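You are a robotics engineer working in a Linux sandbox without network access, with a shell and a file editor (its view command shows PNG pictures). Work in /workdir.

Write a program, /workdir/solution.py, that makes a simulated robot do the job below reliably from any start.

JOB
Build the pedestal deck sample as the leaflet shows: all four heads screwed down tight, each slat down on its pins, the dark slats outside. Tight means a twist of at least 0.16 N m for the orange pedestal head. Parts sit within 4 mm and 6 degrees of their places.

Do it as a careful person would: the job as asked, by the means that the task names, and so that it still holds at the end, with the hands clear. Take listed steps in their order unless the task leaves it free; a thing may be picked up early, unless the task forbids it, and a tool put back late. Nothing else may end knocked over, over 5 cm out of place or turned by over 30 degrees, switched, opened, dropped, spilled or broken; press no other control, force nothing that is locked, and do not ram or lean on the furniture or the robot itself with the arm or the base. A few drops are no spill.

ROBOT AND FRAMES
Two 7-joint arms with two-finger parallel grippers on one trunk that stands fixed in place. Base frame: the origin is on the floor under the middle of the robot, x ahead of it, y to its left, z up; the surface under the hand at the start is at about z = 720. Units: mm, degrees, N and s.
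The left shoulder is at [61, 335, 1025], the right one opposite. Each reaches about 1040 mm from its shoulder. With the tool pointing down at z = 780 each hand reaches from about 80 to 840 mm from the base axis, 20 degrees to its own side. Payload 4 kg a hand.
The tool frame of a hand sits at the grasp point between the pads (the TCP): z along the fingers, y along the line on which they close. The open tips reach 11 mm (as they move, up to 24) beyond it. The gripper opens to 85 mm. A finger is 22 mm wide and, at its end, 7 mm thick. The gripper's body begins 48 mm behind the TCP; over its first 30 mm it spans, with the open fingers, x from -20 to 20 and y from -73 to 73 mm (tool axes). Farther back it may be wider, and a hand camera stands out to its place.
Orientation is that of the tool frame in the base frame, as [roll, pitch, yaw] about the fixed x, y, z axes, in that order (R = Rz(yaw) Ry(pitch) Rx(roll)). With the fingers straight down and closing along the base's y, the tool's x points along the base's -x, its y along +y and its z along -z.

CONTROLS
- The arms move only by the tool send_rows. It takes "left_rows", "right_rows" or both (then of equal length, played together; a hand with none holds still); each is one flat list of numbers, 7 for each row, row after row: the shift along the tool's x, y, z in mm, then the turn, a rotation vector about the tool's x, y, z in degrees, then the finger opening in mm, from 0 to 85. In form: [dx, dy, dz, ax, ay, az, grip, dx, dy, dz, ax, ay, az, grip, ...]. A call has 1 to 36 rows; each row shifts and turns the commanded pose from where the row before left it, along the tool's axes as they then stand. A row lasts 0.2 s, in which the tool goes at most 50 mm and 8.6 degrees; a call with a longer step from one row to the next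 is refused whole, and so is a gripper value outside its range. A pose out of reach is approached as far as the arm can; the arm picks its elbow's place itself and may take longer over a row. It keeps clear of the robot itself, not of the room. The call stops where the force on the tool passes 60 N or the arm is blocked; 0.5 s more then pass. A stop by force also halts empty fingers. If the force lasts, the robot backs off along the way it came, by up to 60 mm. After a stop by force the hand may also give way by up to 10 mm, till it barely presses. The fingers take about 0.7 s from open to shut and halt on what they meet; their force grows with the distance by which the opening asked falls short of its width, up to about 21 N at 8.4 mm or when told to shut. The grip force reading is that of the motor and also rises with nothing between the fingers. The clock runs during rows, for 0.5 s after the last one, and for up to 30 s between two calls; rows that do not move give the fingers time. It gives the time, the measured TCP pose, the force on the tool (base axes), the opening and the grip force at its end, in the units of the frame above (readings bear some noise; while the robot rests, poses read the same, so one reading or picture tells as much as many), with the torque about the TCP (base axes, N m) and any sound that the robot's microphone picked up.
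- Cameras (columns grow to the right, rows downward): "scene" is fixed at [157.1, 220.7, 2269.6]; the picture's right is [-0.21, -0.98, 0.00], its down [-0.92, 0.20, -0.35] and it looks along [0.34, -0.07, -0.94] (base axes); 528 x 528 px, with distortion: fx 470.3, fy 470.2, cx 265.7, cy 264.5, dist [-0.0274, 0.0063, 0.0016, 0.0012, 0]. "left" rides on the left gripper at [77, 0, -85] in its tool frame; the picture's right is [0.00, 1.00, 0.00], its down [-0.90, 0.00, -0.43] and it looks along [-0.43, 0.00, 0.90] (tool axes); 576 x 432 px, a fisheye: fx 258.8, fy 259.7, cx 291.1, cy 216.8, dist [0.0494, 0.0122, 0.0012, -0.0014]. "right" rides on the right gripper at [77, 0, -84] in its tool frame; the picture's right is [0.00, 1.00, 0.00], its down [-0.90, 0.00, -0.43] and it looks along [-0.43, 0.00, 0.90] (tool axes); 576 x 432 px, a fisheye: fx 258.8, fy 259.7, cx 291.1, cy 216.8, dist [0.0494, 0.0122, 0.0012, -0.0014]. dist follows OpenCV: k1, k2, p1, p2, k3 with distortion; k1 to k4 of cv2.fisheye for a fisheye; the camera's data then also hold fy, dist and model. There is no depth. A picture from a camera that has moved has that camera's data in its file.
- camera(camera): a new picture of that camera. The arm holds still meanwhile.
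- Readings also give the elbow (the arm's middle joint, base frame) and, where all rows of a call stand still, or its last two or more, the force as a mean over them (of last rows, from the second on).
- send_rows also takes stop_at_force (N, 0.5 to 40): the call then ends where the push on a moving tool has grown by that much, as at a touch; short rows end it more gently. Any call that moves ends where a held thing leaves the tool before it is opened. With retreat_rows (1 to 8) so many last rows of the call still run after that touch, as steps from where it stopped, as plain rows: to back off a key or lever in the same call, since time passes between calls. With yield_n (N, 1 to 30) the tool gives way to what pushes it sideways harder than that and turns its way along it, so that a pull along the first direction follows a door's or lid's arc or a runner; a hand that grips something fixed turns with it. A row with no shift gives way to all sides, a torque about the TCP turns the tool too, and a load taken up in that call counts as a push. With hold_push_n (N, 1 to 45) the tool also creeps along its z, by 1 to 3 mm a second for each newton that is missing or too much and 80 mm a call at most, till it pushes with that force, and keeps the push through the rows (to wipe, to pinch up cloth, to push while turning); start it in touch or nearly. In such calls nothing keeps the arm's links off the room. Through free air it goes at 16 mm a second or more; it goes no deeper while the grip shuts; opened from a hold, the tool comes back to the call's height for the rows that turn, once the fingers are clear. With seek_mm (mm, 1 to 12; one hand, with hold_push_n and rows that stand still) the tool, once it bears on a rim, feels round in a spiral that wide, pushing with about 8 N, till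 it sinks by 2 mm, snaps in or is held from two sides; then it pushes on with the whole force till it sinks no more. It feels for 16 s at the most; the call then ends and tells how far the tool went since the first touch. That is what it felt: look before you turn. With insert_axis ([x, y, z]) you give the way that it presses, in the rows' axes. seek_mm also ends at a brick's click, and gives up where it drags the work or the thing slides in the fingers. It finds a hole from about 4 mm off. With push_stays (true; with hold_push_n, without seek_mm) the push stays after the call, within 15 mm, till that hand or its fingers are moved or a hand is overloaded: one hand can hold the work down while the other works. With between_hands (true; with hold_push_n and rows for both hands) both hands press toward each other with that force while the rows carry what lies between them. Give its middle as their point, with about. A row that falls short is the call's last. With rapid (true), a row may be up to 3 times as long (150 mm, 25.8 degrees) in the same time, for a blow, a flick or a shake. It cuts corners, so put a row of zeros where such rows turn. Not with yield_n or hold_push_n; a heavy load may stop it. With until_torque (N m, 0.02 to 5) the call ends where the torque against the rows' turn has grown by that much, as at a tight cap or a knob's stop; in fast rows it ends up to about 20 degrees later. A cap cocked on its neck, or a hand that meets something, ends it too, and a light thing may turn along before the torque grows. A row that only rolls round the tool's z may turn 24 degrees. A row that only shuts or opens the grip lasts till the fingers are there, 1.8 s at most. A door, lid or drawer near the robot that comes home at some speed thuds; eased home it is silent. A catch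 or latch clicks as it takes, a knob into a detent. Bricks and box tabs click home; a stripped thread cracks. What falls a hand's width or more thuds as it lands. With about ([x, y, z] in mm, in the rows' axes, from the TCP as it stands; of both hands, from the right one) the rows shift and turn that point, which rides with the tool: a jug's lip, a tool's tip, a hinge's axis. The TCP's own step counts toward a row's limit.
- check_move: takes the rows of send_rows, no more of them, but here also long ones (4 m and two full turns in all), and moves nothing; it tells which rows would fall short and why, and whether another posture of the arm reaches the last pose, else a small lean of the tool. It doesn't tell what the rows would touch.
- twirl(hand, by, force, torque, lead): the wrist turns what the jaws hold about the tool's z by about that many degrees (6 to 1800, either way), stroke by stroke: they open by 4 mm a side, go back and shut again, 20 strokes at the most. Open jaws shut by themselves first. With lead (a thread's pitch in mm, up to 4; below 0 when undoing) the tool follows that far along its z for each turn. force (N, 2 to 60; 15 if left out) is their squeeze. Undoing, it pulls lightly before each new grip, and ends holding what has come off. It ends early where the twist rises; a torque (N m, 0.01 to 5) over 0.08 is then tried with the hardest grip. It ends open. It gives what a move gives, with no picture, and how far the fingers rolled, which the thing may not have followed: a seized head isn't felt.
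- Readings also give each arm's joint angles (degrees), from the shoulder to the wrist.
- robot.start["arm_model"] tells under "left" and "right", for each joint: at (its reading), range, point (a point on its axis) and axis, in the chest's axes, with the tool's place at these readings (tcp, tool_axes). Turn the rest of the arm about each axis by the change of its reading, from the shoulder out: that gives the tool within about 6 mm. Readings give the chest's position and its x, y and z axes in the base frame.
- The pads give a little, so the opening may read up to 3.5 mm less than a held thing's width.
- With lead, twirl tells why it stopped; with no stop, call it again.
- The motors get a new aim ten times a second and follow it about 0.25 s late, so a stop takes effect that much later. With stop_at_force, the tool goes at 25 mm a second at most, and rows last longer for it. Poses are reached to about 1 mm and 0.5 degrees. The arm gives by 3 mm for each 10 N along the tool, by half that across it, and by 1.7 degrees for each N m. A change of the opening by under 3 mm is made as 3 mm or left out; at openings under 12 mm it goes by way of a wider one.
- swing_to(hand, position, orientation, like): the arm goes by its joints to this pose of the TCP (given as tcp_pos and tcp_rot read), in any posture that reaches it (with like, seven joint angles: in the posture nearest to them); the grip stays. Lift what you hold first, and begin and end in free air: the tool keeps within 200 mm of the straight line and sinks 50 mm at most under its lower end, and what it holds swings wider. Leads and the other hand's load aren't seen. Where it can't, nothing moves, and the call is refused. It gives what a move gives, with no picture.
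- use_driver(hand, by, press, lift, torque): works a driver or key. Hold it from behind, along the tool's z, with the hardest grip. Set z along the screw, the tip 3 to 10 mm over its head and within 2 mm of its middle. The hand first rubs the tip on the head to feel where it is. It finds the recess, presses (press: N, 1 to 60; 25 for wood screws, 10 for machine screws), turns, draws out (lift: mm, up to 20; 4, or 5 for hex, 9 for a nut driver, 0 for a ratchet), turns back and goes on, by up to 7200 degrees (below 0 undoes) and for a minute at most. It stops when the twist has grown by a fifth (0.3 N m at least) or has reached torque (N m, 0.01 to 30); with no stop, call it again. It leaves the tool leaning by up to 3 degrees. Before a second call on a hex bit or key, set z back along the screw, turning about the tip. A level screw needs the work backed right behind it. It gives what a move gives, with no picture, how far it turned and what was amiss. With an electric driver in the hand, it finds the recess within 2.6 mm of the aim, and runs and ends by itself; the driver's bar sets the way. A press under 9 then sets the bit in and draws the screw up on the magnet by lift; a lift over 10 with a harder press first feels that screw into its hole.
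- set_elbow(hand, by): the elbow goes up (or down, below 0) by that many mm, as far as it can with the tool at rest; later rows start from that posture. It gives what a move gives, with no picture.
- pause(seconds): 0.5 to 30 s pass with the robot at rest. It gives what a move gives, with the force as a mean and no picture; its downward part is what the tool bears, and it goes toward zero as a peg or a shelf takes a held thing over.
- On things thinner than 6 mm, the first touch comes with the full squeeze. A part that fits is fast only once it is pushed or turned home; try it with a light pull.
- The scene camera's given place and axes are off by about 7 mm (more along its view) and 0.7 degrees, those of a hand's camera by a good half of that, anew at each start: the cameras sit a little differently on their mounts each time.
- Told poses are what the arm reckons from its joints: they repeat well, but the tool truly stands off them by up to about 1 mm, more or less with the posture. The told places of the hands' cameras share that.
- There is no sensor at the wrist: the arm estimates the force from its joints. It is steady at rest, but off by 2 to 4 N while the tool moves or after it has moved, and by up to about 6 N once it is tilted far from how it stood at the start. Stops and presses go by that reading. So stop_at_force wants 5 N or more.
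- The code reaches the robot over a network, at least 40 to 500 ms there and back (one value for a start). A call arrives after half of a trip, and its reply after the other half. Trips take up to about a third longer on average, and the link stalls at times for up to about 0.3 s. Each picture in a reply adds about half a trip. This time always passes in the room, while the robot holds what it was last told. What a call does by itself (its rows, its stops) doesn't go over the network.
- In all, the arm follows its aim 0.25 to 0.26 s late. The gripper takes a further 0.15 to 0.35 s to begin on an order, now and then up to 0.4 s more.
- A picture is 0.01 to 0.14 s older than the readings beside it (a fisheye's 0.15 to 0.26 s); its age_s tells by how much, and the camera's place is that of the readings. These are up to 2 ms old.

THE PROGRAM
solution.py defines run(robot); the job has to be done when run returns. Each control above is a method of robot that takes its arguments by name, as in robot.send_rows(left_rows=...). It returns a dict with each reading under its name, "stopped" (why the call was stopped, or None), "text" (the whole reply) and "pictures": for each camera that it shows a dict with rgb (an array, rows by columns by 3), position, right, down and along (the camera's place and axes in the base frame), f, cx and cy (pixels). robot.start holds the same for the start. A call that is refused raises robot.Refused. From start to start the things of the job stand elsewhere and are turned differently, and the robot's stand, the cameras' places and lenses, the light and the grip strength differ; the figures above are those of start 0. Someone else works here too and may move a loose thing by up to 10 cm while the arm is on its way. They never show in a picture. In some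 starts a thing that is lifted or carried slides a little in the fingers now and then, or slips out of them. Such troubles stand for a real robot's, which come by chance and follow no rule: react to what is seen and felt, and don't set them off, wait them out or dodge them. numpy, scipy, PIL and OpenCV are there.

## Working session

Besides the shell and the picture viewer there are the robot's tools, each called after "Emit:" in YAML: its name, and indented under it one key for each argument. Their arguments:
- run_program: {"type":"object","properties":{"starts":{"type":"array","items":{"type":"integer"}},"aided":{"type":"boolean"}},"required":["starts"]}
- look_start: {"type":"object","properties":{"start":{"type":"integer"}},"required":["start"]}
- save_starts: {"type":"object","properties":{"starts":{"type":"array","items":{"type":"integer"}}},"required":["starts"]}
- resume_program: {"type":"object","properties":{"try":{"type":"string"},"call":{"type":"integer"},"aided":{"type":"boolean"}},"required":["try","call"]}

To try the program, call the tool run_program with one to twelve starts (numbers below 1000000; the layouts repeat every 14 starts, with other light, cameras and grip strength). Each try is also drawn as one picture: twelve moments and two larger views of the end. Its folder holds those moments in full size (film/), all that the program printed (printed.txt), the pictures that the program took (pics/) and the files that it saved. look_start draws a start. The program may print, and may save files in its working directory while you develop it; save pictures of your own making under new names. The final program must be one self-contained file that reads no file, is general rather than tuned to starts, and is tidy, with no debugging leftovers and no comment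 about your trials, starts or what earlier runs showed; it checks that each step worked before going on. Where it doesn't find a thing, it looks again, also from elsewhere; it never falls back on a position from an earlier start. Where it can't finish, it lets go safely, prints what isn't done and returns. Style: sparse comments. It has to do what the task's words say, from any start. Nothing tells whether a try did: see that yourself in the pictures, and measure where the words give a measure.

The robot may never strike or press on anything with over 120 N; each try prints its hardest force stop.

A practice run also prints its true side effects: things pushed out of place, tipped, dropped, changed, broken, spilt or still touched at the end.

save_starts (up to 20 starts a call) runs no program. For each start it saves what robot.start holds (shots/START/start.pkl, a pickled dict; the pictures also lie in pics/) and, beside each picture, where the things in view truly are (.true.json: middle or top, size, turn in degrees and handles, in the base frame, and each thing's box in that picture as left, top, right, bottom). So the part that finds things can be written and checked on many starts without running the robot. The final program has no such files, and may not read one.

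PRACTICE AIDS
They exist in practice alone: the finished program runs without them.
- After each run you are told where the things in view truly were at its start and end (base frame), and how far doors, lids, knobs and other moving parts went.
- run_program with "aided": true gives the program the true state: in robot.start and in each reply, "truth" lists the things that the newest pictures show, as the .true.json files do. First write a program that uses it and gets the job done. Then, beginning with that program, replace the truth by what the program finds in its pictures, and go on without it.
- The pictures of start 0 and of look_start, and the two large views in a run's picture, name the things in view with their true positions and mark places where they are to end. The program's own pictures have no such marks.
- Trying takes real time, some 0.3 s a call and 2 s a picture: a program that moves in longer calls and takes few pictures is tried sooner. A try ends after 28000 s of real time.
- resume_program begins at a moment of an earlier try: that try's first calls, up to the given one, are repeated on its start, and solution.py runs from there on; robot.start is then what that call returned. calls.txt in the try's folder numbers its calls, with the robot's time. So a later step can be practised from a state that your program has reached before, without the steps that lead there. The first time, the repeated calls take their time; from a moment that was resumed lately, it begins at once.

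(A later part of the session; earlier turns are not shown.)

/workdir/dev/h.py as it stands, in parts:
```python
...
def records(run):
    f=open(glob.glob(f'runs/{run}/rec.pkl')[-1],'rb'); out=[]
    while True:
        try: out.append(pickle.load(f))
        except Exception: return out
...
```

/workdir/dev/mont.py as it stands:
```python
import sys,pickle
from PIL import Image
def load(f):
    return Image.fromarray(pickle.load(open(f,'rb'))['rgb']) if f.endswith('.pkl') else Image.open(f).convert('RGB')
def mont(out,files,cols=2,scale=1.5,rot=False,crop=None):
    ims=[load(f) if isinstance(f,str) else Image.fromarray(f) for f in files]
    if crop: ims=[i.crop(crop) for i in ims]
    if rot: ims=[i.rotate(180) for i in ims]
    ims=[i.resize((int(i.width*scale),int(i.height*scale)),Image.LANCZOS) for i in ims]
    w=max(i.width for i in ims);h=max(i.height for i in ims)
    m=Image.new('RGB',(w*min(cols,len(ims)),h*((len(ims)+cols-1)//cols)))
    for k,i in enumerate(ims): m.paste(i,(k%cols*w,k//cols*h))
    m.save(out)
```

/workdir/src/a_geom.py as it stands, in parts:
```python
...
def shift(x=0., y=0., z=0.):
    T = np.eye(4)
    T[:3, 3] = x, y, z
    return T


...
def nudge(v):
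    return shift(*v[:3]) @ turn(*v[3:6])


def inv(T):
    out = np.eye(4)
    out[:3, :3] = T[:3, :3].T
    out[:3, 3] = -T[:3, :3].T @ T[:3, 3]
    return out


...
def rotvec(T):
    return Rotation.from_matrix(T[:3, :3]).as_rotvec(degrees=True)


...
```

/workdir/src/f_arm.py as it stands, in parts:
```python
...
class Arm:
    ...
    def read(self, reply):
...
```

```bash
cd /workdir; python3 - <<'EOF'
exec(open('dev/h.py').read())
def P(o,a):
    T=shift(*o[a+'_tcp_pos']); T[:3,:3]=Rotation.from_euler('xyz',o[a+'_tcp_rot'],degrees=True).as_matrix(); return T
rec=records('010_start13'); C=P(rec[0][2],'left'); M=C
for i,(n,k,o) in enumerate(rec[:90]):
    if n=='send_rows' and 'left_rows' in k:
        for r in np.reshape(k['left_rows'],(-1,7)): C=C@nudge(r); M=M@nudge(r)
        T=P(o,'left'); print(i,len(k['left_rows'])//7,(T-C)[:3,3],rotvec(T@inv(C)),'|',(T-M)[:3,3],rotvec(T@inv(M)),'F' if 'stop_at_force' in k else '',o['stopped'] or ''); M=T
EOF
sed -n '/STEP/,$p' runs/010_start0/dbg.txt | sed -n '1,150p' | cut -c1-200 | grep -v '^      '
```

```text
1 7 [ 0.2   0.32 -0.69] [0.08 0.05 0.09] | [ 0.2   0.32 -0.69] [0.08 0.05 0.09]  
3 13 [ 0.41 -0.36 -0.83] [ 0.01 -0.29 -0.19] | [ 0.25 -0.66 -0.19] [-0.08 -0.34 -0.28]  
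5 14 [ 0.32  0.35 -0.2 ] [ 0.02 -0.07  0.02] | [0.02 0.66 0.71] [0.02 0.22 0.21]  
7 15 [ 0.42  0.59 -0.75] [ 0.12 -0.03  0.01] | [ 0.09  0.23 -0.59] [ 0.09  0.04 -0.01]  
9 9 [-0.3  -0.1  -0.29] [-0.02  0.26 -0.18] | [-0.61 -0.56 -0.19] [-0.13  0.29 -0.2 ]  
11 10 [-0.25  0.4  -0.62] [-0.28  0.11  0.  ] | [-0.42  0.43 -0.39] [-0.26 -0.15  0.18]  
13 12 [-0.36 -0.92 -0.33] [ 0.02  0.11 -0.1 ] | [-0.3 -1.8 -1.8] [ 0.3 -0.  -0.1]  
27 11 [-0.06 -0.32 -0.31] [ 0.13  0.17 -0.1 ] | [1.2  0.92 0.56] [ 0.11  0.06 -0.01]  
29 16 [-0.01  0.05 -1.1 ] [ 0.23  0.23 -0.11] | [ 0.24  0.21 -0.79] [ 0.11  0.06 -0.01] F 
31 2 [-0.01 -0.05 -0.6 ] [ 0.13  0.13 -0.01] | [ 0.  -0.1  0.5] [-0.1 -0.1  0.1]  
32 5 [-0.08 -1.19 -0.1 ] [ 0.13  0.13 -0.11] | [-0.1 -1.1  0.5] [-0.   0.  -0.1] F 
33 10 [-0.56 -0.47 -0.28] [ 0.23 -0.31 -0.12] | [-1.    1.25 -0.18] [ 0.1  -0.44 -0.01]  
35 5 [ 0.04 -0.4  -0.12] [ 0.23 -0.05  0.12] | [ 0.21 -0.04 -0.3 ] [-0.01  0.26  0.24]  
36 18 [ 0.69 -0.97  0.99] [ 0.02 -0.19 -0.05] | [ 0.61 -0.74  1.1 ] [-0.21 -0.14 -0.16] F 
37 2 [ 0.59 -0.87 -1.21] [ 0.02 -0.09 -0.05] | [-0.1  0.1 -2.2] [ 0.   0.1 -0. ]  
38 4 [ 0.1  -1.29  0.09] [ 0.02 -0.19 -0.05] | [-0.4  -0.39  1.3 ] [-0.  -0.1  0. ]  
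39 4 [ 0.03 -1.17 -1.15] [ 0.02 -0.09 -0.15] | [ 0.34  0.14 -1.15] [-0.01  0.1  -0.1 ]  
41 10 [-0.04 -1.01 -0.87] [ 0.1  -0.28  0.15] | [-0.13  0.2   0.25] [ 0.08 -0.18  0.3 ]  
43 9 [-0.41 -1.37 -1.96] [-0.11  0.02  0.34] | [-0.96 -0.57 -1.1 ] [-0.21  0.29  0.2 ]  
45 15 [ 0.02 -0.82 -1.32] [-0.14  0.12  0.14] | [0.45 0.67 0.64] [-0.03  0.1  -0.21] F 
47 2 [ 0.12 -0.82 -0.82] [-0.04  0.02  0.14] | [0.1 0.  0.5] [ 0.1 -0.1 -0. ]  
48 5 [ 0.12 -0.71 -0.82] [-0.04  0.02  0.14] | [-0.   0.1 -0. ] [0. 0. 0.] F 
49 6 [-0.06 -1.32 -1.45] [ 0.06 -0.03 -0.17] | [-0.48 -0.65 -0.72] [ 0.1  -0.05 -0.31]  
51 5 [-0.18 -0.54 -0.87] [ 0.05 -0.08  0.17] | [-0.47  0.76  0.47] [-0.   -0.05  0.34]  
52 18 [-0.78 -0.24  0.1 ] [ 0.05 -0.14  0.  ] | [-0.67  0.26  0.97] [-0.01 -0.05 -0.16] F 
53 2 [-0.78 -0.34 -1.1 ] [ 0.05 -0.14  0.  ] | [ 0.  -0.1 -1.2] [0. 0. 0.]  
54 4 [-0.31 -0.58 -0.7 ] [ 0.15 -0.14  0.  ] | [ 0.6 -0.2  0.4] [ 0.1 -0.  -0. ]  
55 4 [-1.46 -0.55 -0.72] [-0.04 -0.35  0.01] | [-0.87  0.34  0.05] [-0.18 -0.21  0.  ]  
57 10 [-0.76 -0.87 -1.1 ] [ 0.05 -0.31  0.11] | [ 0.7  -0.33 -0.45] [0.09 0.04 0.1 ]  
59 9 [-0.72 -0.73 -1.17] [-0.15 -0.01 -0.2 ] | [-0.6   0.02 -0.1 ] [-0.21  0.3  -0.3 ]  
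61 16 [-0.36 -0.19 -1.13] [ 0.04 -0.1  -0.  ] | [0.35 0.72 0.04] [ 0.2  -0.08  0.2 ] F 
63 2 [-0.26 -0.19 -0.73] [ 0.04 -0.1  -0.  ] | [0.1 0.  0.4] [0. 0. 0.]  
64 5 [-0.29 -0.8  -1.03] [ 0.14 -0.1  -0.  ] | [-0.  -0.6 -0.3] [0.1 0.  0. ] F 
65 6 [-0.67 -0.88 -1.47] [ 0.24 -0.07 -0.01] | [-0.29  0.05 -0.16] [ 0.1   0.03 -0.01]  
67 5 [-0.89 -0.3  -1.57] [ 0.24 -0.14 -0.07] | [-0.28  0.46 -0.58] [-0.   -0.07 -0.06]  
68 18 [-0.67 -0.37 -0.75] [ 0.23 -0.21 -0.04] | [ 0.12 -0.24  0.82] [-0.01 -0.07  0.04] F 
69 2 [-0.67 -0.37 -0.75] [ 0.23 -0.21 -0.04] | [0. 0. 0.] [0. 0. 0.]  
70 4 [-0.46 -0.39  0.55] [ 0.23 -0.31 -0.04] | [0.4 0.2 1.3] [-0.  -0.1 -0. ]  
71 4 [-1.45 -0.43  0.56] [ 0.05 -0.52  0.01] | [-0.36  0.42  0.15] [-0.18 -0.21  0.05]  
73 10 [-0.57 -0.36 -0.05] [ 0.05 -0.52 -0.04] | [ 0.89  0.06 -0.75] [ 0.   -0.   -0.05]  
75 9 [-1.11 -0.46 -1.31] [ 0.04 -0.13  0.06] | [-1.51 -0.18 -1.34] [-0.01  0.39  0.1 ]  
77 15 [-0.    0.06 -0.59] [ 0.03 -0.43  0.05] | [0.97 0.47 0.72] [-0.01 -0.3  -0.  ] F 
79 2 [-0.   -0.04 -0.19] [ 0.13 -0.43  0.05] | [ 0.  -0.1  0.4] [ 0.1 -0.   0. ]  
80 5 [-0.72  0.12 -0.39] [ 0.13 -0.43  0.05] | [-0.6  0.2 -0.2] [0. 0. 0.] F 
81 6 [-0.38 -0.74 -0.37] [ 0.02 -0.19 -0.06] | [ 0.64 -0.75  0.27] [-0.1   0.24 -0.11]  
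83 5 [-0.82 -0.07 -0.56] [ 0.12 -0.35 -0.12] | [-0.65  0.66 -0.24] [ 0.1  -0.16 -0.06]  
84 18 [-0.62  0.28  0.4 ] [ 0.21 -0.52 -0.18] | [-0.05  0.26  0.96] [ 0.1  -0.16 -0.06] F 
85 2 [-1.02  0.48 -1.  ] [-0.19 -0.12 -0.18] | [-0.4  0.2 -1.4] [-0.4  0.4 -0. ]  
86 4 [-1.13  0.57 -0.6 ] [-0.19 -0.22 -0.18] | [-0.   -0.09  0.4 ] [-0.  -0.1 -0. ]  
87 4 [-1.5   0.16  0.06] [ 0.03 -0.4  -0.08] | [ 0.09 -0.88  0.75] [ 0.21 -0.18  0.11]  
89 10 [-1.09  0.49 -1.48] [ 0.03 -0.4  -0.17] | [ 0.36  0.35 -1.65] [ 0.   -0.   -0.09]  
#26 t46 STEP ('head', 52.0, 85.0)
#27 t62     l 17 to [ 589.4 -236.2  821. ] err [1.6 0.  0.8] 0.1 gap 69.2 F [-1.9, -0.2, 0.2] j [-10  34  64  -6]
#28 t62   still_there merit 0.80 moved [-0.6 -0.5 -0.3] [-0.  0.  0.]; head at [ 590.7 -238.6  756. ] yaw 0.0 lean 0.1 | err [-0.3 -0.6 -1. ] yaw 0.0 tilt 0
#29 t67     l 16 to [ 588.8 -236.7  755.8] err [ 0.6  0.8 -0.2] 0.2 gap 69.2 F [-2.0, -0.2, 0.7] j [-9 38 56 -6]
#30 t67   still_there merit 0.68 moved [-0.3 -0.4 -0.5] [-0.  -0.1  0. ]; head at [ 590.4 -238.9  755.6] yaw 0.0 lean 0.0 | err [-0.6 -0.9 -1.4] yaw 0.0 tilt 0
#31 t69     l 2 to [ 589.4 -235.9  755.6] err [0.1 0.1 0.3] 0.0 gap 53.6 F [-2.1, -0.1, 0.7] j [-9 38 56 -6]
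#32 t71     l 5 to [ 589.5 -235.8  771.9] err [-0.3 -0.4  0. ] 0.0 gap 53.6 F [-2.8, 1.9, -0.7] j [-9 37 58 -6]
#32 t71   pick done
#33 t75     l 15 to [737.8 269.3 825.5] err [0.8 0.4 0.7] 0.1 gap 53.6 F [-1.7, 1.7, 0.1] j [-20  62  52  39]
#34 t75 !! measure_hold a head does not sit in the fingers as it did
#35 t79     l 12 to [ 666.3 -141.6  797.4] err [-1.  -0.9 -1. ] 0.3 gap 53.6 F [-2.5, 1.5, -0.3] j [-10  40  58   4]
#36 t83     l 18 to [ 666.3 -141.6  755.4] err [1.3 0.6 0.5] 0.2 gap 53.6 F [-1.6, 1.2, 0.6] j [-10  40  55   4]
#37 t85     l 2 to [ 667.6 -141.1  755.9] err [0. 0. 0.] 0.0 gap 68.8 F [-1.7, 1.4, 0.7] j [-10  40  55   4]
#38 t86     l 4 to [ 667.7 -141.   810.9] err [-0.4 -0.8  0.6] 0.1 gap 68.8 F [-1.9, 1.6, 0.5] j [-11  38  61   5]
#39 t88     l 4 to [ 630.7 -112.9  926.6] err [0.2 0.3 0.1] 0.1 gap 68.8 F [-0.9, 0.7, -0.5] j [-8 27 84 -2]
#41 t91     l 10 to [ 651.9 -100.8  927.5] err [ 0.5  0.5 -1.3] 0.3 gap 68.8 F [-1.1, 1.1, 0.0] j [-17  28  82  68]
#42 t91   take_stock 
#42 t91   search done
#43 t94     l 10 to [ 666.2 -142.1  821.5] err [-0.7  0.   0.6] 0.4 gap 68.8 F [-1.9, 1.9, 0.5] j [-8 38 62  6]
#44 t94   still_there merit 0.73 moved [-0.1  0.1 -0.2] [-0.  0.  0.]; head at [ 667.9 -143.8  756.5] yaw 0.0 lean 0.0 | err [-0.1 -0.8 -0.5] yaw 0.0 tilt 0
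#45 t99     l 16 to [ 666.1 -142.   756.2] err [ 0.2  0.8 -0. ] 0.3 gap 68.8 F [-2.4, 2.7, -0.5] j [-7 41 54  5]
#46 t99   still_there merit 0.63 moved [ 0.1 -0.2 -0.4] [-0. -0. -0.]; head at [ 668.1 -144.   756.1] yaw 0.0 lean 0.0 | err [ 0.1 -1.  -0.9] yaw 0.0 tilt 0
#47 t101     l 2 to [ 666.3 -141.2  756.2] err [ 0.1 -0.1  0.5] 0.1 gap 53.6 F [-2.4, 2.4, -0.5] j [-7 41 54  6]
#48 t103     l 5 to [ 666.4 -141.3  772.7] err [-0.   0.1 -0.4] 0.1 gap 53.6 F [-2.2, 1.3, -1.5] j [-7 41 55  6]
#48 t103   pick done
#49 t106     l 13 to [737.5 269.6 825.8] err [ 0.3 -0.5 -0.4] 0.4 gap 53.6 F [-1.3, 1.0, -1.3] j [-18  63  52  41]
#50 t106   measure_hold merit 0.52 moved [ 13.9 -13.7   4.6] [  0.1 -16.4   0. ]; head at [748.7 258.2 828.3] yaw -44.9 lean 16.5 | err [ 9.7 -7.8 14.3] yaw 0.0 tilt 3
#50 t106   track_deck [687.7 182.  731.1] 0.20
#51 t109     l 5 to [728.3 278.1 812.7] err [ 0.1 -0.8  1.6] 0.3 gap 53.6 F [-1.6, -0.1, 3.0] j [-11  44  74  36]
#52 t109   measure_hold merit 0.47 moved [-13.   11.8 -11.3] [-0.1  0.1  0. ]; head at [726.5 278.2 801.4] yaw -45.0 lean 0.3 | err [-0.5  0.2 -1.6] yaw 0.0 tilt 1
#52 t109   track_deck [687.8 181.9 731.4] 0.19
#53 t112     l 5 to [741.4 266.3 824.3] err [ 0.6  0.5 -1.7] 0.4 gap 53.6 F [-1.2, 0.4, 1.2] j [-11  36  79  35]
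#54 t112   measure_hold merit 0.78 moved [-0.4 -0.4  0.3] [ 0.1 -0.5  0. ]; head at [739.4 267.3 809.9] yaw -44.5 lean 0.4 | err [-0.6 -0.7 -2.1] yaw 0.0 tilt 0
#54 t112   track_deck [687.7 181.8 731.3] 0.21
#55 t113     l 2 to [742.  266.4 824. ] err [-0.2  0.2  0.4] 0.4 gap 53.6 F [-1.1, -0.1, 1.7] j [-11  36  79  36]
#56 t116     l 11 to [742.  266.4 807.5] err [-0.2  0.1 -0.2] 0.2 gap 53.6 F [-2.0, -0.6, 0.7] j [-11  36  78  35]
#57 t117     l 2 to [741.8 266.5 807.3] err [0.  0.  0.1] 0.0 gap 69.6 F [-2.0, -0.6, 1.2] j [-11  36  78  35]
#58 t119     l 4 to [742.  266.7 862.4] err [0.1 0.1 0.8] 0.1 gap 69.6 F [-1.8, 0.7, -1.1] j [-11  32  86  36]
#58 t119   insert done
#59 t119   track_deck [687.8 181.9 730.8] 0.26
#59 t119   inspect [-3.   0.2] merit 0.90 moved [ 0.1  0.2 -3. ] [ 0.1 -0.5 -0. ]; head at [739.3 267.1 791.3] yaw 0.2 lean 0.5 | err [-0.7 -0.9 -2.7] yaw 0.0 tilt 0
#59 t119   fit_part done
#60 t124     l 21 to [739.4 267.1 857.8] err [ 0.1 -0.  -2. ] 0.2 gap 69.6 F [-0.5, 1.2, -0.3] j [  15   38   81 -115]
#61 t128     l 15 to [739.4 267.1 792.8] err [-0.2 -0.6  0.6] 0.1 gap 69.6 F [-0.6, 0.2, 2.0] j [  14   42   73 -114]
#62 t129     l 2 to [739.4 267.1 792.8] err [ 0.2  0.4 -0.5] 0.2 gap 69.6 F [-0.6, 0.0, 1.6] j [  14   42   73 -114]
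#63 t131     l 2 to [739.7 267.5 792.3] err [-0.2  0.   0.2] 0.4 gap 54.0 F [-0.5, -0.1, 1.4] j [  14   42   73 -114]
#64 t134     l 18 to [739.4 267.1 790.1] err [0.1 1.  1.7] 176.1 gap 54.0 F [-1.1, 3.0, -0.4] j [  1  42  72 -63] Tz 0.02 STOP stopped in row 5 (left hand): the torque grew by the amount asked; the co
#68 t139   twist 0.02
#69 t144     l 14 to [739.4 267.1 790.1] err [ 1.   0.4 -0.1] 0.3 gap 54.0 F [1.7, 2.6, 1.1] j [-31  42  74 108] Tz 0.09
#70 t146     l 2 to [740.4 267.5 790.1] err [-0. -0. -0.] 0.2 gap 68.0 F [-2.2, 1.5, 0.8] j [-31  42  75 109]
#71 t151     l 20 to [739.4 267.1 790.1] err [-1.6 -0.6  0.6] 0.7 gap 68.0 F [0.0, 0.3, -0.3] j [  38   44   76 -106]
#72 t153     l 2 to [737.9 266.5 790.8] err [1.7 0.4 0.8] 0.4 gap 54.0 F [2.3, 1.8, 0.8] j [  39   43   77 -106]
#73 t158     l 19 to [739.4 267.1 787.5] err [1.3 0.8 1.3] 0.3 gap 54.0 F [7.6, 1.5, 1.2] j [-20  42  73 113] Tz 0.01
#74 t160     l 2 to [740.7 267.9 788.8] err [ 0.1 -0.   0. ] 0.1 gap 68.0 F [-0.2, 0.5, 1.4] j [-20  42  73 113]
#75 t165     l 20 to [739.4 267.1 787.5] err [-3.3 -1.  -0.8] 0.4 gap 68.0 F [-1.7, 0.0, -0.5] j [  30   44   74 -108]
#76 t167     l 2 to [736.2 266.1 786.7] err [2.9 1.3 1.5] 0.6 gap 54.0 F [4.6, 1.4, -0.5] j [  30   44   74 -108]
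#77 t172     l 18 to [739.4 267.1 784.8] err [0.5 0.6 0.9] 0.3 gap 54.0 F [5.3, 2.0, 1.2] j [-27  42  73 109] Tz 0.09
#78 t174     l 2 to [739.9 267.7 785.7] err [0. 0. 0.] 0.0 gap 68.0 F [-1.6, 0.8, 1.2] j [-27  42  73 109]
#79 t179     l 20 to [739.4 267.1 784.8] err [-3.4 -2.5 -2.2] 0.6 gap 68.0 F [0.9, 0.7, 1.8] j [  38   44   76 -105]
#80 t181     l 2 to [736.1 264.6 782.6] err [2.9 1.8 1.5] 0.6 gap 54.0 F [6.7, 1.9, 1.7] j [  39   44   76 -105]
#81 t183     l 6 to [739.4 267.1 783.9] err [-1.8  0.5 -0.8] 0.2 gap 54.0 F [1.5, 4.1, 0.5] j [ -5  43  71 -44] Tz 0.21
#85 t188   twist 0.18
#87 t198     l 41 to [739.4 267.1 782.8] err [-0.7  1.3 -1.3] 0.0 gap 54.0 F [5.0, 5.3, -0.3] j [-34  43  74 107] Tz 0.17
#88 t200     l 2 to [738.7 268.4 781.5] err [ 0.1 -0.   0. ] 0.1 gap 68.0 F [-1.0, 0.3, 1.1] j [-33  42  74 107]
#89 t205     l 20 to [739.4 267.1 782.8] err [-1.2 -5.2  3.6] 0.6 gap 68.0 F [-1.9, 1.7, 0.4] j [  45   43   79 -103]
#90 t207     l 2 to [738.3 261.9 786.4] err [1.1 0.4 0.5] 0.2 gap 54.0 F [0.5, 1.3, 1.0] j [  45   43   78 -103]
#91 t215     l 60 to [739.4 267.1 782.8] err [-5.8  0.   2. ] 144.3 gap 54.0 F [-0.1, 1.0, 0.1] j [ 30  44  75 -13] Tz 0.28 STOP stopped in row 25 (left hand): the torque grew by the amount asked; the
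#95 t220   twist 0.29
#96 t222     l 2 to [733.7 267.1 784.8] err [ 0.  -0.1  0. ] 0.0 gap 68.0 F [-0.7, 0.6, 0.0] j [ 30  44  75 -13]
#97 t223     l 4 to [733.8 266.6 839.8] err [0.2 0.2 0.7] 0.1 gap 68.0 F [-2.3, 1.4, 0.4] j [ 30  40  81 -14]
#98 t223   track_deck [686.5 181.2 730.8] 0.43
#98 t223   inspect [-1.9  1.9] merit 0.91 moved [-0.3  0.1 -1.9] [ 0.4 -1.1 -0.2]; head at [737.  266.6 779.9] yaw 0.3 lean 1.1 | err [-1.  -1.4 -2.1] yaw 0.0 tilt 0
#98 t223   screw done
#98 t223 STEP ('head', 52.0, -85.0)
#99 t228     l 12 to [ 300.   369.9 1014.9] err [-0.7 -0.4 -1.1] 0.2 gap 68.0 F [-0.9, -0.7, 0.4] j [ 34 120  68   1]
#100 t231     r 13 to [ 770.2 -362.8  821.4] err [-0.7  0.8 -1.8] 0.4 gap 69.2 F [0.8, 0.1, -0.8] j [-18  24  85  -1]
#101 t231   still_there merit 0.86 moved [-0.3 -0.8 -0.3] [ 0. -0.  0.]; head at [ 769.9 -363.7  756. ] yaw 0.0 lean 0.1 | err [-0.1 -0.7 -1. ] yaw 0.0 tilt 0
#102 t235     r 15 to [ 769.9 -363.7  756.1] err [ 1.1 -0.1 -0. ] 0.1 gap 69.2 F [1.1, -0.7, 0.7] j [-18  28  78  -2]
#103 t235   still_there merit 0.54 moved [ 0.  -0.1 -0.3] [-0.  0. -0.]; head at [ 769.9 -363.7  755.8] yaw 0.0 lean 0.1 | err [-0.1 -0.7 -1.2] yaw 0.0 tilt 0
#104 t238     r 2 to [ 770.9 -363.8  756.1] err [ 0.1 -0.3  0.8] 0.1 gap 53.2 F [1.0, -0.6, 0.6] j [-18  28  78  -2]
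#105 t240     r 5 to [ 771.  -364.1  772.9] err [-0.2 -0.2  0.2] 0.1 gap 53.2 F [0.4, -1.0, -0.6] j [-18  28  79  -2]
#105 t240   pick done
#106 t242     r 9 to [ 558.9 -234.1  788.2] err [ 0.1  0.5 -0.5] 0.2 gap 53.2 F [-0.1, -0.4, 0.0] j [-18  92  44 -26]
#107 t242   measure_hold merit 0.83 moved [-0.8 -0.1 -1.5] [ 0.1 -0.8  0. ]; head at [ 556.7 -233.7  785.1] yaw -0.1 lean 0.9 | err [-1.3 -0.7 -1.9] yaw 0.0 tilt 0
#108 t245     r 7 to [ 560.2 -233.9  763.7] err [-0.4  0.1 -0.7] 0.4 gap 53.2 F [0.9, -0.6, -0.1] j [-18  92  43 -27]
#109 t246     r 4 to [ 560.2 -233.9  759.2] err [ 0.6 -0.  -0.2] 0.3 gap 53.2 F [0.8, -1.1, -0.5] j [-18  92  43 -27]
#110 t248     r 2 to [ 560.8 -233.9  759. ] err [0.  0.  0.2] 0.0 gap 69.2 F [0.8, -1.1, -0.1] j [-18  92  43 -27]
#111 t250     r 4 to [ 560.8 -233.6  814.2] err [-0.1  0.   0.4] 0.2 gap 69.2 F [0.7, -0.9, 0.0] j [-20  90  50 -25]
#111 t250   set_down done
#112 t252     r 9 to [ 300.  -370.1 1014.9] err [-0.3  0.5 -0.2] 0.1 gap 69.2 F [-0.3, 0.5, -0.3] j [-18 118  68  13]
#113 t257     l 17 to [ 557.6 -233.1  821.4] err [1.7 0.4 2.3] 0.5 gap 68.0 F [-1.5, 2.6, 0.3] j [10 26 76 -1]
#114 t257   still_there merit 0.85 moved [ 0.5 -0.9 -0.3] [0. 0. 0.]; head at [ 559.  -235.   756.1] yaw -0.1 lean 0.2 | err [ 0.  -1.  -0.9] yaw 0.0 tilt 0
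#115 t261     l 16 to [ 558.1 -234.1  756.1] err [ 0.2 -0.2  0.2] 0.2 gap 68.0 F [-1.4, 2.3, -0.6] j [10 29 69 -1]
#116 t261   still_there merit 0.72 moved [ 0.1  0.1 -0.3] [-0. -0.  0.]; head at [ 559.1 -234.9  755.8] yaw -0.1 lean 0.2 | err [ 0.1 -0.9 -1.2] yaw 0.0 tilt 0
#117 t264     l 2 to [ 558.3 -234.3  756.3] err [ 0.1 -0.1  0.5] 0.0 gap 54.0 F [-1.2, 2.3, -0.5] j [10 29 69 -1]
#118 t265     l 5 to [ 558.4 -234.4  772.8] err [0.  0.  0.1] 0.0 gap 54.0 F [-0.7, 1.2, -1.0] j [10 28 71 -1]
#118 t265   pick done
#119 t269     l 12 to [738.5  97.2 825.7] err [ 0.6 -1.1 -1.1] 0.4 gap 53.6 F [-1.2, 1.4, -1.0] j [ 7 41 69 31]
#120 t269 !! measure_hold a head does not sit in the fingers as it did
#121 t274     l 11 to [ 557.2 -233.4  798. ] err [1.5 0.6 0.1] 0.2 gap 53.6 F [-0.4, -0.1, 0.6] j [ 9 26 74 -1]
#122 t278     l 18 to [ 557.2 -233.4  756. ] err [-0.1 -0.4  0.8] 0.1 gap 53.6 F [-1.8, 1.4, 3.7] j [ 9 28 70 -2]
#123 t280     l 2 to [ 557.1 -233.9  756.9] err [-0.5  0.  -1.9] 0.5 gap 68.0 F [-1.0, 2.1, 1.1] j [ 9 29 70 -2]
#124 t281     l 4 to [ 556.5 -233.9  810. ] err [ 0.2  0.4 -0.2] 0.1 gap 67.7 F [-1.8, 0.6, 2.1] j [ 9 25 76 -2]
#125 t285     l 17 to [ 300.   369.9 1014.9] err [2.7 1.7 0.4] 0.3 gap 67.7 F [-1.0, -0.2, -0.8] j [ 32 119  68   3]
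#126 t288     r 8 to [ 533.2 -239.2  930.8] err [ 0.2 -0.9 -0.7] 0.2 gap 69.2 F [-0.6, -0.7, 0.0] j [-27  89  63 -14]
#128 t291     r 10 to [ 544.9 -213.   930.8] err [-0.3  0.6  0.6] 0.2 gap 69.2 F [-0.9, -0.2, 0.7] j [ -8  86  63 -77]
#129 t291   take_stock 
#129 t291   search done
#130 t294     r 9 to [ 300.  -370.1 1014.9] err [-0.6 -0.4  0.2] 0.1 gap 69.2 F [0.7, -0.4, -0.2] j [ -6 118  68  11]
#131 t298     l 17 to [ 556.2 -233.9  821.4] err [-1.1 -0.  -3.6] 0.4 gap 67.7 F [-1.6, 2.3, -1.2] j [10 24 77 -2]
#132 t298   still_there merit 0.90 moved [-0.9 -1.1 -0.3] [-0. -0.  0.]; head at [ 556.2 -235.9  756.2] yaw 0.0 lean 0.0 | err [-0.8 -0.9 -0.8] yaw 0.0 tilt 0
#133 t303     l 15 to [ 555.3 -235.   756.2] err [-0.5 -0.1  1.4] 0.5 gap 67.7 F [-1.3, 0.7, -0.7] j [10 29 69 -1]
#134 t303   still_there merit 0.66 moved [ 0.4  0.1 -0.4] [-0. -0.  0.]; head at [ 556.6 -235.8  755.8] yaw 0.0 lean 0.1 | err [-0.4 -0.8 -1.2] yaw 0.0 tilt 0
#135 t305     l 2 to [ 554.8 -235.1  757.6] err [ 0.3 -0.1  0.3] 0.1 gap 53.6 F [-1.3, 1.0, 1.4] j [10 29 69 -1]
#136 t307     l 5 to [ 555.1 -235.2  773.9] err [-0.1  0.5 -0.8] 0.0 gap 53.6 F [-2.5, 2.0, -0.2] j [10 29 71 -1]
#136 t307   pick done
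#137 t311     l 12 to [738.1  97.6 826.9] err [-1.4 -0.2 -0.2] 0.1 gap 53.2 F [-2.5, 1.0, 0.4] j [ 7 42 69 31]
#138 t311 !! measure_hold a head does not sit in the fingers as it did
#139 t315     l 11 to [ 556.8 -233.   799.2] err [ 0.6 -0.2 -0.8] 0.4 gap 53.2 F [-2.0, 1.3, 1.2] j [11 28 73 -1]
#140 t320     l 18 to [ 556.8 -233.   757.2] err [-0.5  0.7  0.6] 0.1 gap 53.2 F [-0.7, 0.9, 1.5] j [10 30 69 -1]
#141 t322     l 2 to [ 556.3 -232.4  757.8] err [ 0.6  0.4 -1. ] 0.2 gap 67.7 F [-1.2, 1.2, 0.1] j [10 29 69 -1]
#142 t323     l 4 to [ 556.9 -232.   811.8] err [-0.2  0.3  0.5] 0.0 gap 67.7 F [-1.8, 0.5, 0.9] j [10 26 76 -1]
#143 t328     l 17 to [ 300.   369.9 1014.9] err [-0.1 -1.   1.5] 0.2 gap 67.7 F [-0.8, -0.1, 0.0] j [ 34 119  68   1]
#144 t331     r 8 to [ 532.8 -238.2  930.8] err [ 0.3  0.5 -1.4] 0.1 gap 69.2 F [0.3, -0.7, 0.4] j [-14  89  62  -7]
#146 t334     r 10 to [ 544.4 -212.   930.8] err [-0.   0.1  0.5] 0.2 gap 69.2 F [0.3, -1.7, -0.3] j [  4  86  63 -71]
#147 t334   take_stock 
#147 t334   search done
#148 t337     r 9 to [ 300.  -370.1 1014.9] err [ 0.8 -1.6 -0.7] 0.3 gap 69.2 F [-0.1, 0.0, 0.2] j [  4 119  68  10]
#149 t341     l 17 to [ 555.8 -232.4  821.4] err [-0.6 -0.2 -0.1] 0.2 gap 67.7 F [-1.1, 0.6, 0.4] j [ 9 27 76 -1]
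#150 t341   still_there merit 0.84 moved [-0.9 -0.7 -0.3] [0. 0. 0.]; head at [ 555.9 -234.   756.1] yaw 0.0 lean 0.0 | err [-0.1 -1.  -0.9] yaw 0.0 tilt 0
#151 t346     l 16 to [ 554.9 -233.1  756.1] err [-1.2  0.7  0.2] 0.2 gap 67.7 F [-1.3, 0.6, 0.1] j [ 9 31 68 -1]
#152 t346   still_there merit 0.71 moved [ 0.3  0.1 -0.4] [-0. -0. -0.]; head at [ 556.1 -233.9  755.7] yaw 0.0 lean 0.0 | err [ 0.1 -0.9 -1.3] yaw 0.0 tilt 0
#153 t348     l 2 to [ 553.7 -232.4  756.3] err [0.1 0.2 0.2] 0.0 gap 53.2 F [-1.3, 0.8, 0.3] j [ 9 31 68 -1]
#154 t350     l 5 to [ 553.8 -232.2  772.5] err [ 0.5 -0.2  0.5] 0.0 gap 53.2 F [-1.1, 1.9, -1.1] j [ 9 30 70 -1]
#154 t350   pick done
#155 t354     l 12 to [737.   98.7 825.6] err [-1.4 -0.6 -0.9] 0.2 gap 53.2 F [-1.0, 0.5, 0.0] j [ 6 43 68 31]
#156 t354 !! measure_hold a head does not sit in the fingers as it did
#157 t358     l 11 to [ 555.8 -232.   797.9] err [-0.8  1.7  0.8] 0.0 gap 53.2 F [-1.3, 0.0, 1.1] j [10 29 73 -1]
#158 t363     l 19 to [ 555.8 -232.   755.9] err [ 0.9 -0.1  0.4] 0.1 gap 53.2 F [-1.6, 0.9, 1.1] j [ 9 30 69 -1]
#159 t364     l 2 to [ 556.7 -232.2  756.3] err [-0.1  0.2 -0.8] 0.0 gap 67.7 F [-1.4, 1.4, 0.0] j [ 9 30 69 -1]
```

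```bash
cd /workdir; for s in 0 1; do grep -n -B9 -A3 'STOP stopped in row 13' runs/010_start$s/dbg.txt | cut -c1-220; done; grep -n -B12 -A3 'left the fingers' runs/010_start0/dbg.txt | cut -c1-220; grep 'pick done' -c runs/010_start*/dbg.txt
```

```text
278-#286 t605   set_down done
279-#287 t608     r 12 to [ 300.  -370.1 1014.9] err [-1.7  1.6  0.2] 0.4 gap 69.6 F [-0.7, -0.8, 0.4] j [ 16 120  68   6]
280-#288 t612     l 16 to [ 666.  -142.6  821. ] err [-1.9 -0.3 -1.5] 0.3 gap 68.4 F [-1.9, 1.3, 0.6] j [16 38 62 -4]
281-#289 t612   still_there merit 0.80 moved [-0.3 -0.9 -0.2] [ 0.  0. -0.]; head at [ 668.1 -144.6  756. ] yaw 15.1 lean 0.4 | err [-0.9 -0.6 -1. ] yaw 0.0 tilt 0
282-#290 t616     l 15 to [ 665.8 -143.3  755.7] err [ 0.1 -0.2  0.9] 0.2 gap 68.8 F [-2.2, 1.3, -0.7] j [15 40 56 -4]
283-#291 t616   still_there merit 0.61 moved [ 0.7  0.2 -0.2] [-0. -0. -0.]; head at [ 668.7 -144.5  755.8] yaw 15.1 lean 0.3 | err [-0.3 -0.5 -1.2] yaw 0.0 tilt 0
284-#292 t619     l 2 to [ 665.8 -143.5  756.6] err [ 0.3 -0.1  0.5] 0.1 gap 53.6 F [-1.9, 1.6, 1.2] j [15 40 56 -4]
285-#293 t620     l 5 to [ 666.1 -143.6  773.1] err [-1.   0.3 -0.1] 0.1 gap 53.6 F [-2.8, 1.4, -0.9] j [17 40 57 -3]
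286-#293 t620   pick done
287:#294 t624     l 13 to [629.7 266.6 826.4] err [1.1 0.6 0.4] 0.2 gap 36.9 F [-2.5, 0.4, -0.6] j [ 4 93 34 40] STOP stopped in row 13 (left hand): the held thing left the tool; the commanded pose is now the measured on
288-#294 t624 !! travel the left arm did not get there (stopped in row 13 (left hand): the held thing left the tool; the commanded pose is now the measured one)
289-#295 t627     l 12 to [ 666.  -142.3  798.4] err [-0.1 -0.6  0. ] 0.2 gap 0.0 F [-0.7, 1.3, -0.1] j [16 40 59 -4]
290-#295 t627 !! travel a head left the fingers
75-#59 t123     l 10 to [ 607.4 -138.8  823.2] err [-0.1  0.2 -0.7] 0.2 gap 68.8 F [1.0, 0.1, 0.5] j [-8 41 68  2]
76-#60 t123   still_there merit 0.84 moved [ 0.3 -0.4 -0.3] [0. 0. 0.]; head at [ 608.7 -140.1  757.9] yaw 0.0 lean 0.0 | err [0.7 0.9 0.9] yaw 0.0 tilt 0
77-#61 t127     l 15 to [ 607.7 -139.2  757.9] err [0.3 0.5 0.6] 0.2 gap 68.8 F [0.3, 0.2, -1.7] j [-8 44 61  2]
78-#62 t127   still_there merit 0.62 moved [-0.3 -0.4 -0.3] [-0. -0. -0.]; head at [ 608.3 -140.5  757.6] yaw 0.0 lean 0.0 | err [0.3 0.5 0.6] yaw 0.0 tilt 0
79-#63 t129     l 2 to [ 608.  -138.7  758.5] err [ 0.  -0.1  0.4] 0.0 gap 53.6 F [0.1, 0.4, -1.7] j [-8 44 61  2]
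80-#64 t131     l 5 to [ 608.  -138.8  774.9] err [-0.2  0.3  0.7] 0.0 gap 53.6 F [0.0, 0.1, -3.3] j [-8 44 62  2]
81-#64 t131   pick done
82-#65 t134     l 13 to [790.2 270.1 827.9] err [0.5 0.2 0.8] 0.3 gap 53.6 F [0.3, -0.2, -2.2] j [-13  29  77  40]
83-#66 t134 !! measure_hold a head does not sit in the fingers as it did
84:#67 t138     l 13 to [ 607.  -141.4  799.8] err [-0.8 -0.9  1.6] 0.3 gap 9.9 F [0.3, 0.0, -1.0] j [-9 42 65  1] STOP stopped in row 13 (left hand): the held thing left the tool; the commanded pose is now the measured 
85-#67 t138 !! travel the left arm did not get there (stopped in row 13 (left hand): the held thing left the tool; the commanded pose is now the measured one)
86-#68 t140     l 4 to [ 607.  -141.4  799.8] err [ 0.7 -0.2  1.4] 0.3 gap 9.9 F [2.5, 0.3, 1.9] j [-9 42 65  2]
87-#69 t141     l 19 to [ 607.  -141.4  757.8] err [ 0.5  0.1 43.3] 0.2 gap 9.9 F [1.3, 0.6, 0.6] j [-9 42 65  2] STOP stopped in row 3 (left hand): the force on the tool changed by as much as was asked; the commanded po
278-#286 t605   set_down done
279-#287 t608     r 12 to [ 300.  -370.1 1014.9] err [-1.7  1.6  0.2] 0.4 gap 69.6 F [-0.7, -0.8, 0.4] j [ 16 120  68   6]
280-#288 t612     l 16 to [ 666.  -142.6  821. ] err [-1.9 -0.3 -1.5] 0.3 gap 68.4 F [-1.9, 1.3, 0.6] j [16 38 62 -4]
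281-#289 t612   still_there merit 0.80 moved [-0.3 -0.9 -0.2] [ 0.  0. -0.]; head at [ 668.1 -144.6  756. ] yaw 15.1 lean 0.4 | err [-0.9 -0.6 -1. ] yaw 0.0 tilt 0
282-#290 t616     l 15 to [ 665.8 -143.3  755.7] err [ 0.1 -0.2  0.9] 0.2 gap 68.8 F [-2.2, 1.3, -0.7] j [15 40 56 -4]
283-#291 t616   still_there merit 0.61 moved [ 0.7  0.2 -0.2] [-0. -0. -0.]; head at [ 668.7 -144.5  755.8] yaw 15.1 lean 0.3 | err [-0.3 -0.5 -1.2] yaw 0.0 tilt 0
284-#292 t619     l 2 to [ 665.8 -143.5  756.6] err [ 0.3 -0.1  0.5] 0.1 gap 53.6 F [-1.9, 1.6, 1.2] j [15 40 56 -4]
285-#293 t620     l 5 to [ 666.1 -143.6  773.1] err [-1.   0.3 -0.1] 0.1 gap 53.6 F [-2.8, 1.4, -0.9] j [17 40 57 -3]
286-#293 t620   pick done
287-#294 t624     l 13 to [629.7 266.6 826.4] err [1.1 0.6 0.4] 0.2 gap 36.9 F [-2.5, 0.4, -0.6] j [ 4 93 34 40] STOP stopped in row 13 (left hand): the held thing left the tool; the commanded pose is now the measured on
288-#294 t624 !! travel the left arm did not get there (stopped in row 13 (left hand): the held thing left the tool; the commanded pose is now the measured one)
289-#295 t627     l 12 to [ 666.  -142.3  798.4] err [-0.1 -0.6  0. ] 0.2 gap 0.0 F [-0.7, 1.3, -0.1] j [16 40 59 -4]
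290:#295 t627 !! travel a head left the fingers
291-#296 t629     l 5 to [ 629.3 -113.9  926.5] err [ 0.1  1.1 -0.9] 0.0 gap 0.0 F [-2.2, 0.8, -0.6] j [13 28 84  3]
292-#298 t632     l 10 to [ 650.7 -102.   927.4] err [ 0.9 -0.1 -0.1] 0.2 gap 0.0 F [-0.9, 1.0, 0.3] j [ 3 27 82 73]
293-#299 t632   take_stock 
runs/010_start0/dbg.txt:11
runs/010_start1/dbg.txt:7
runs/010_start12/dbg.txt:3
runs/010_start13/dbg.txt:8
```

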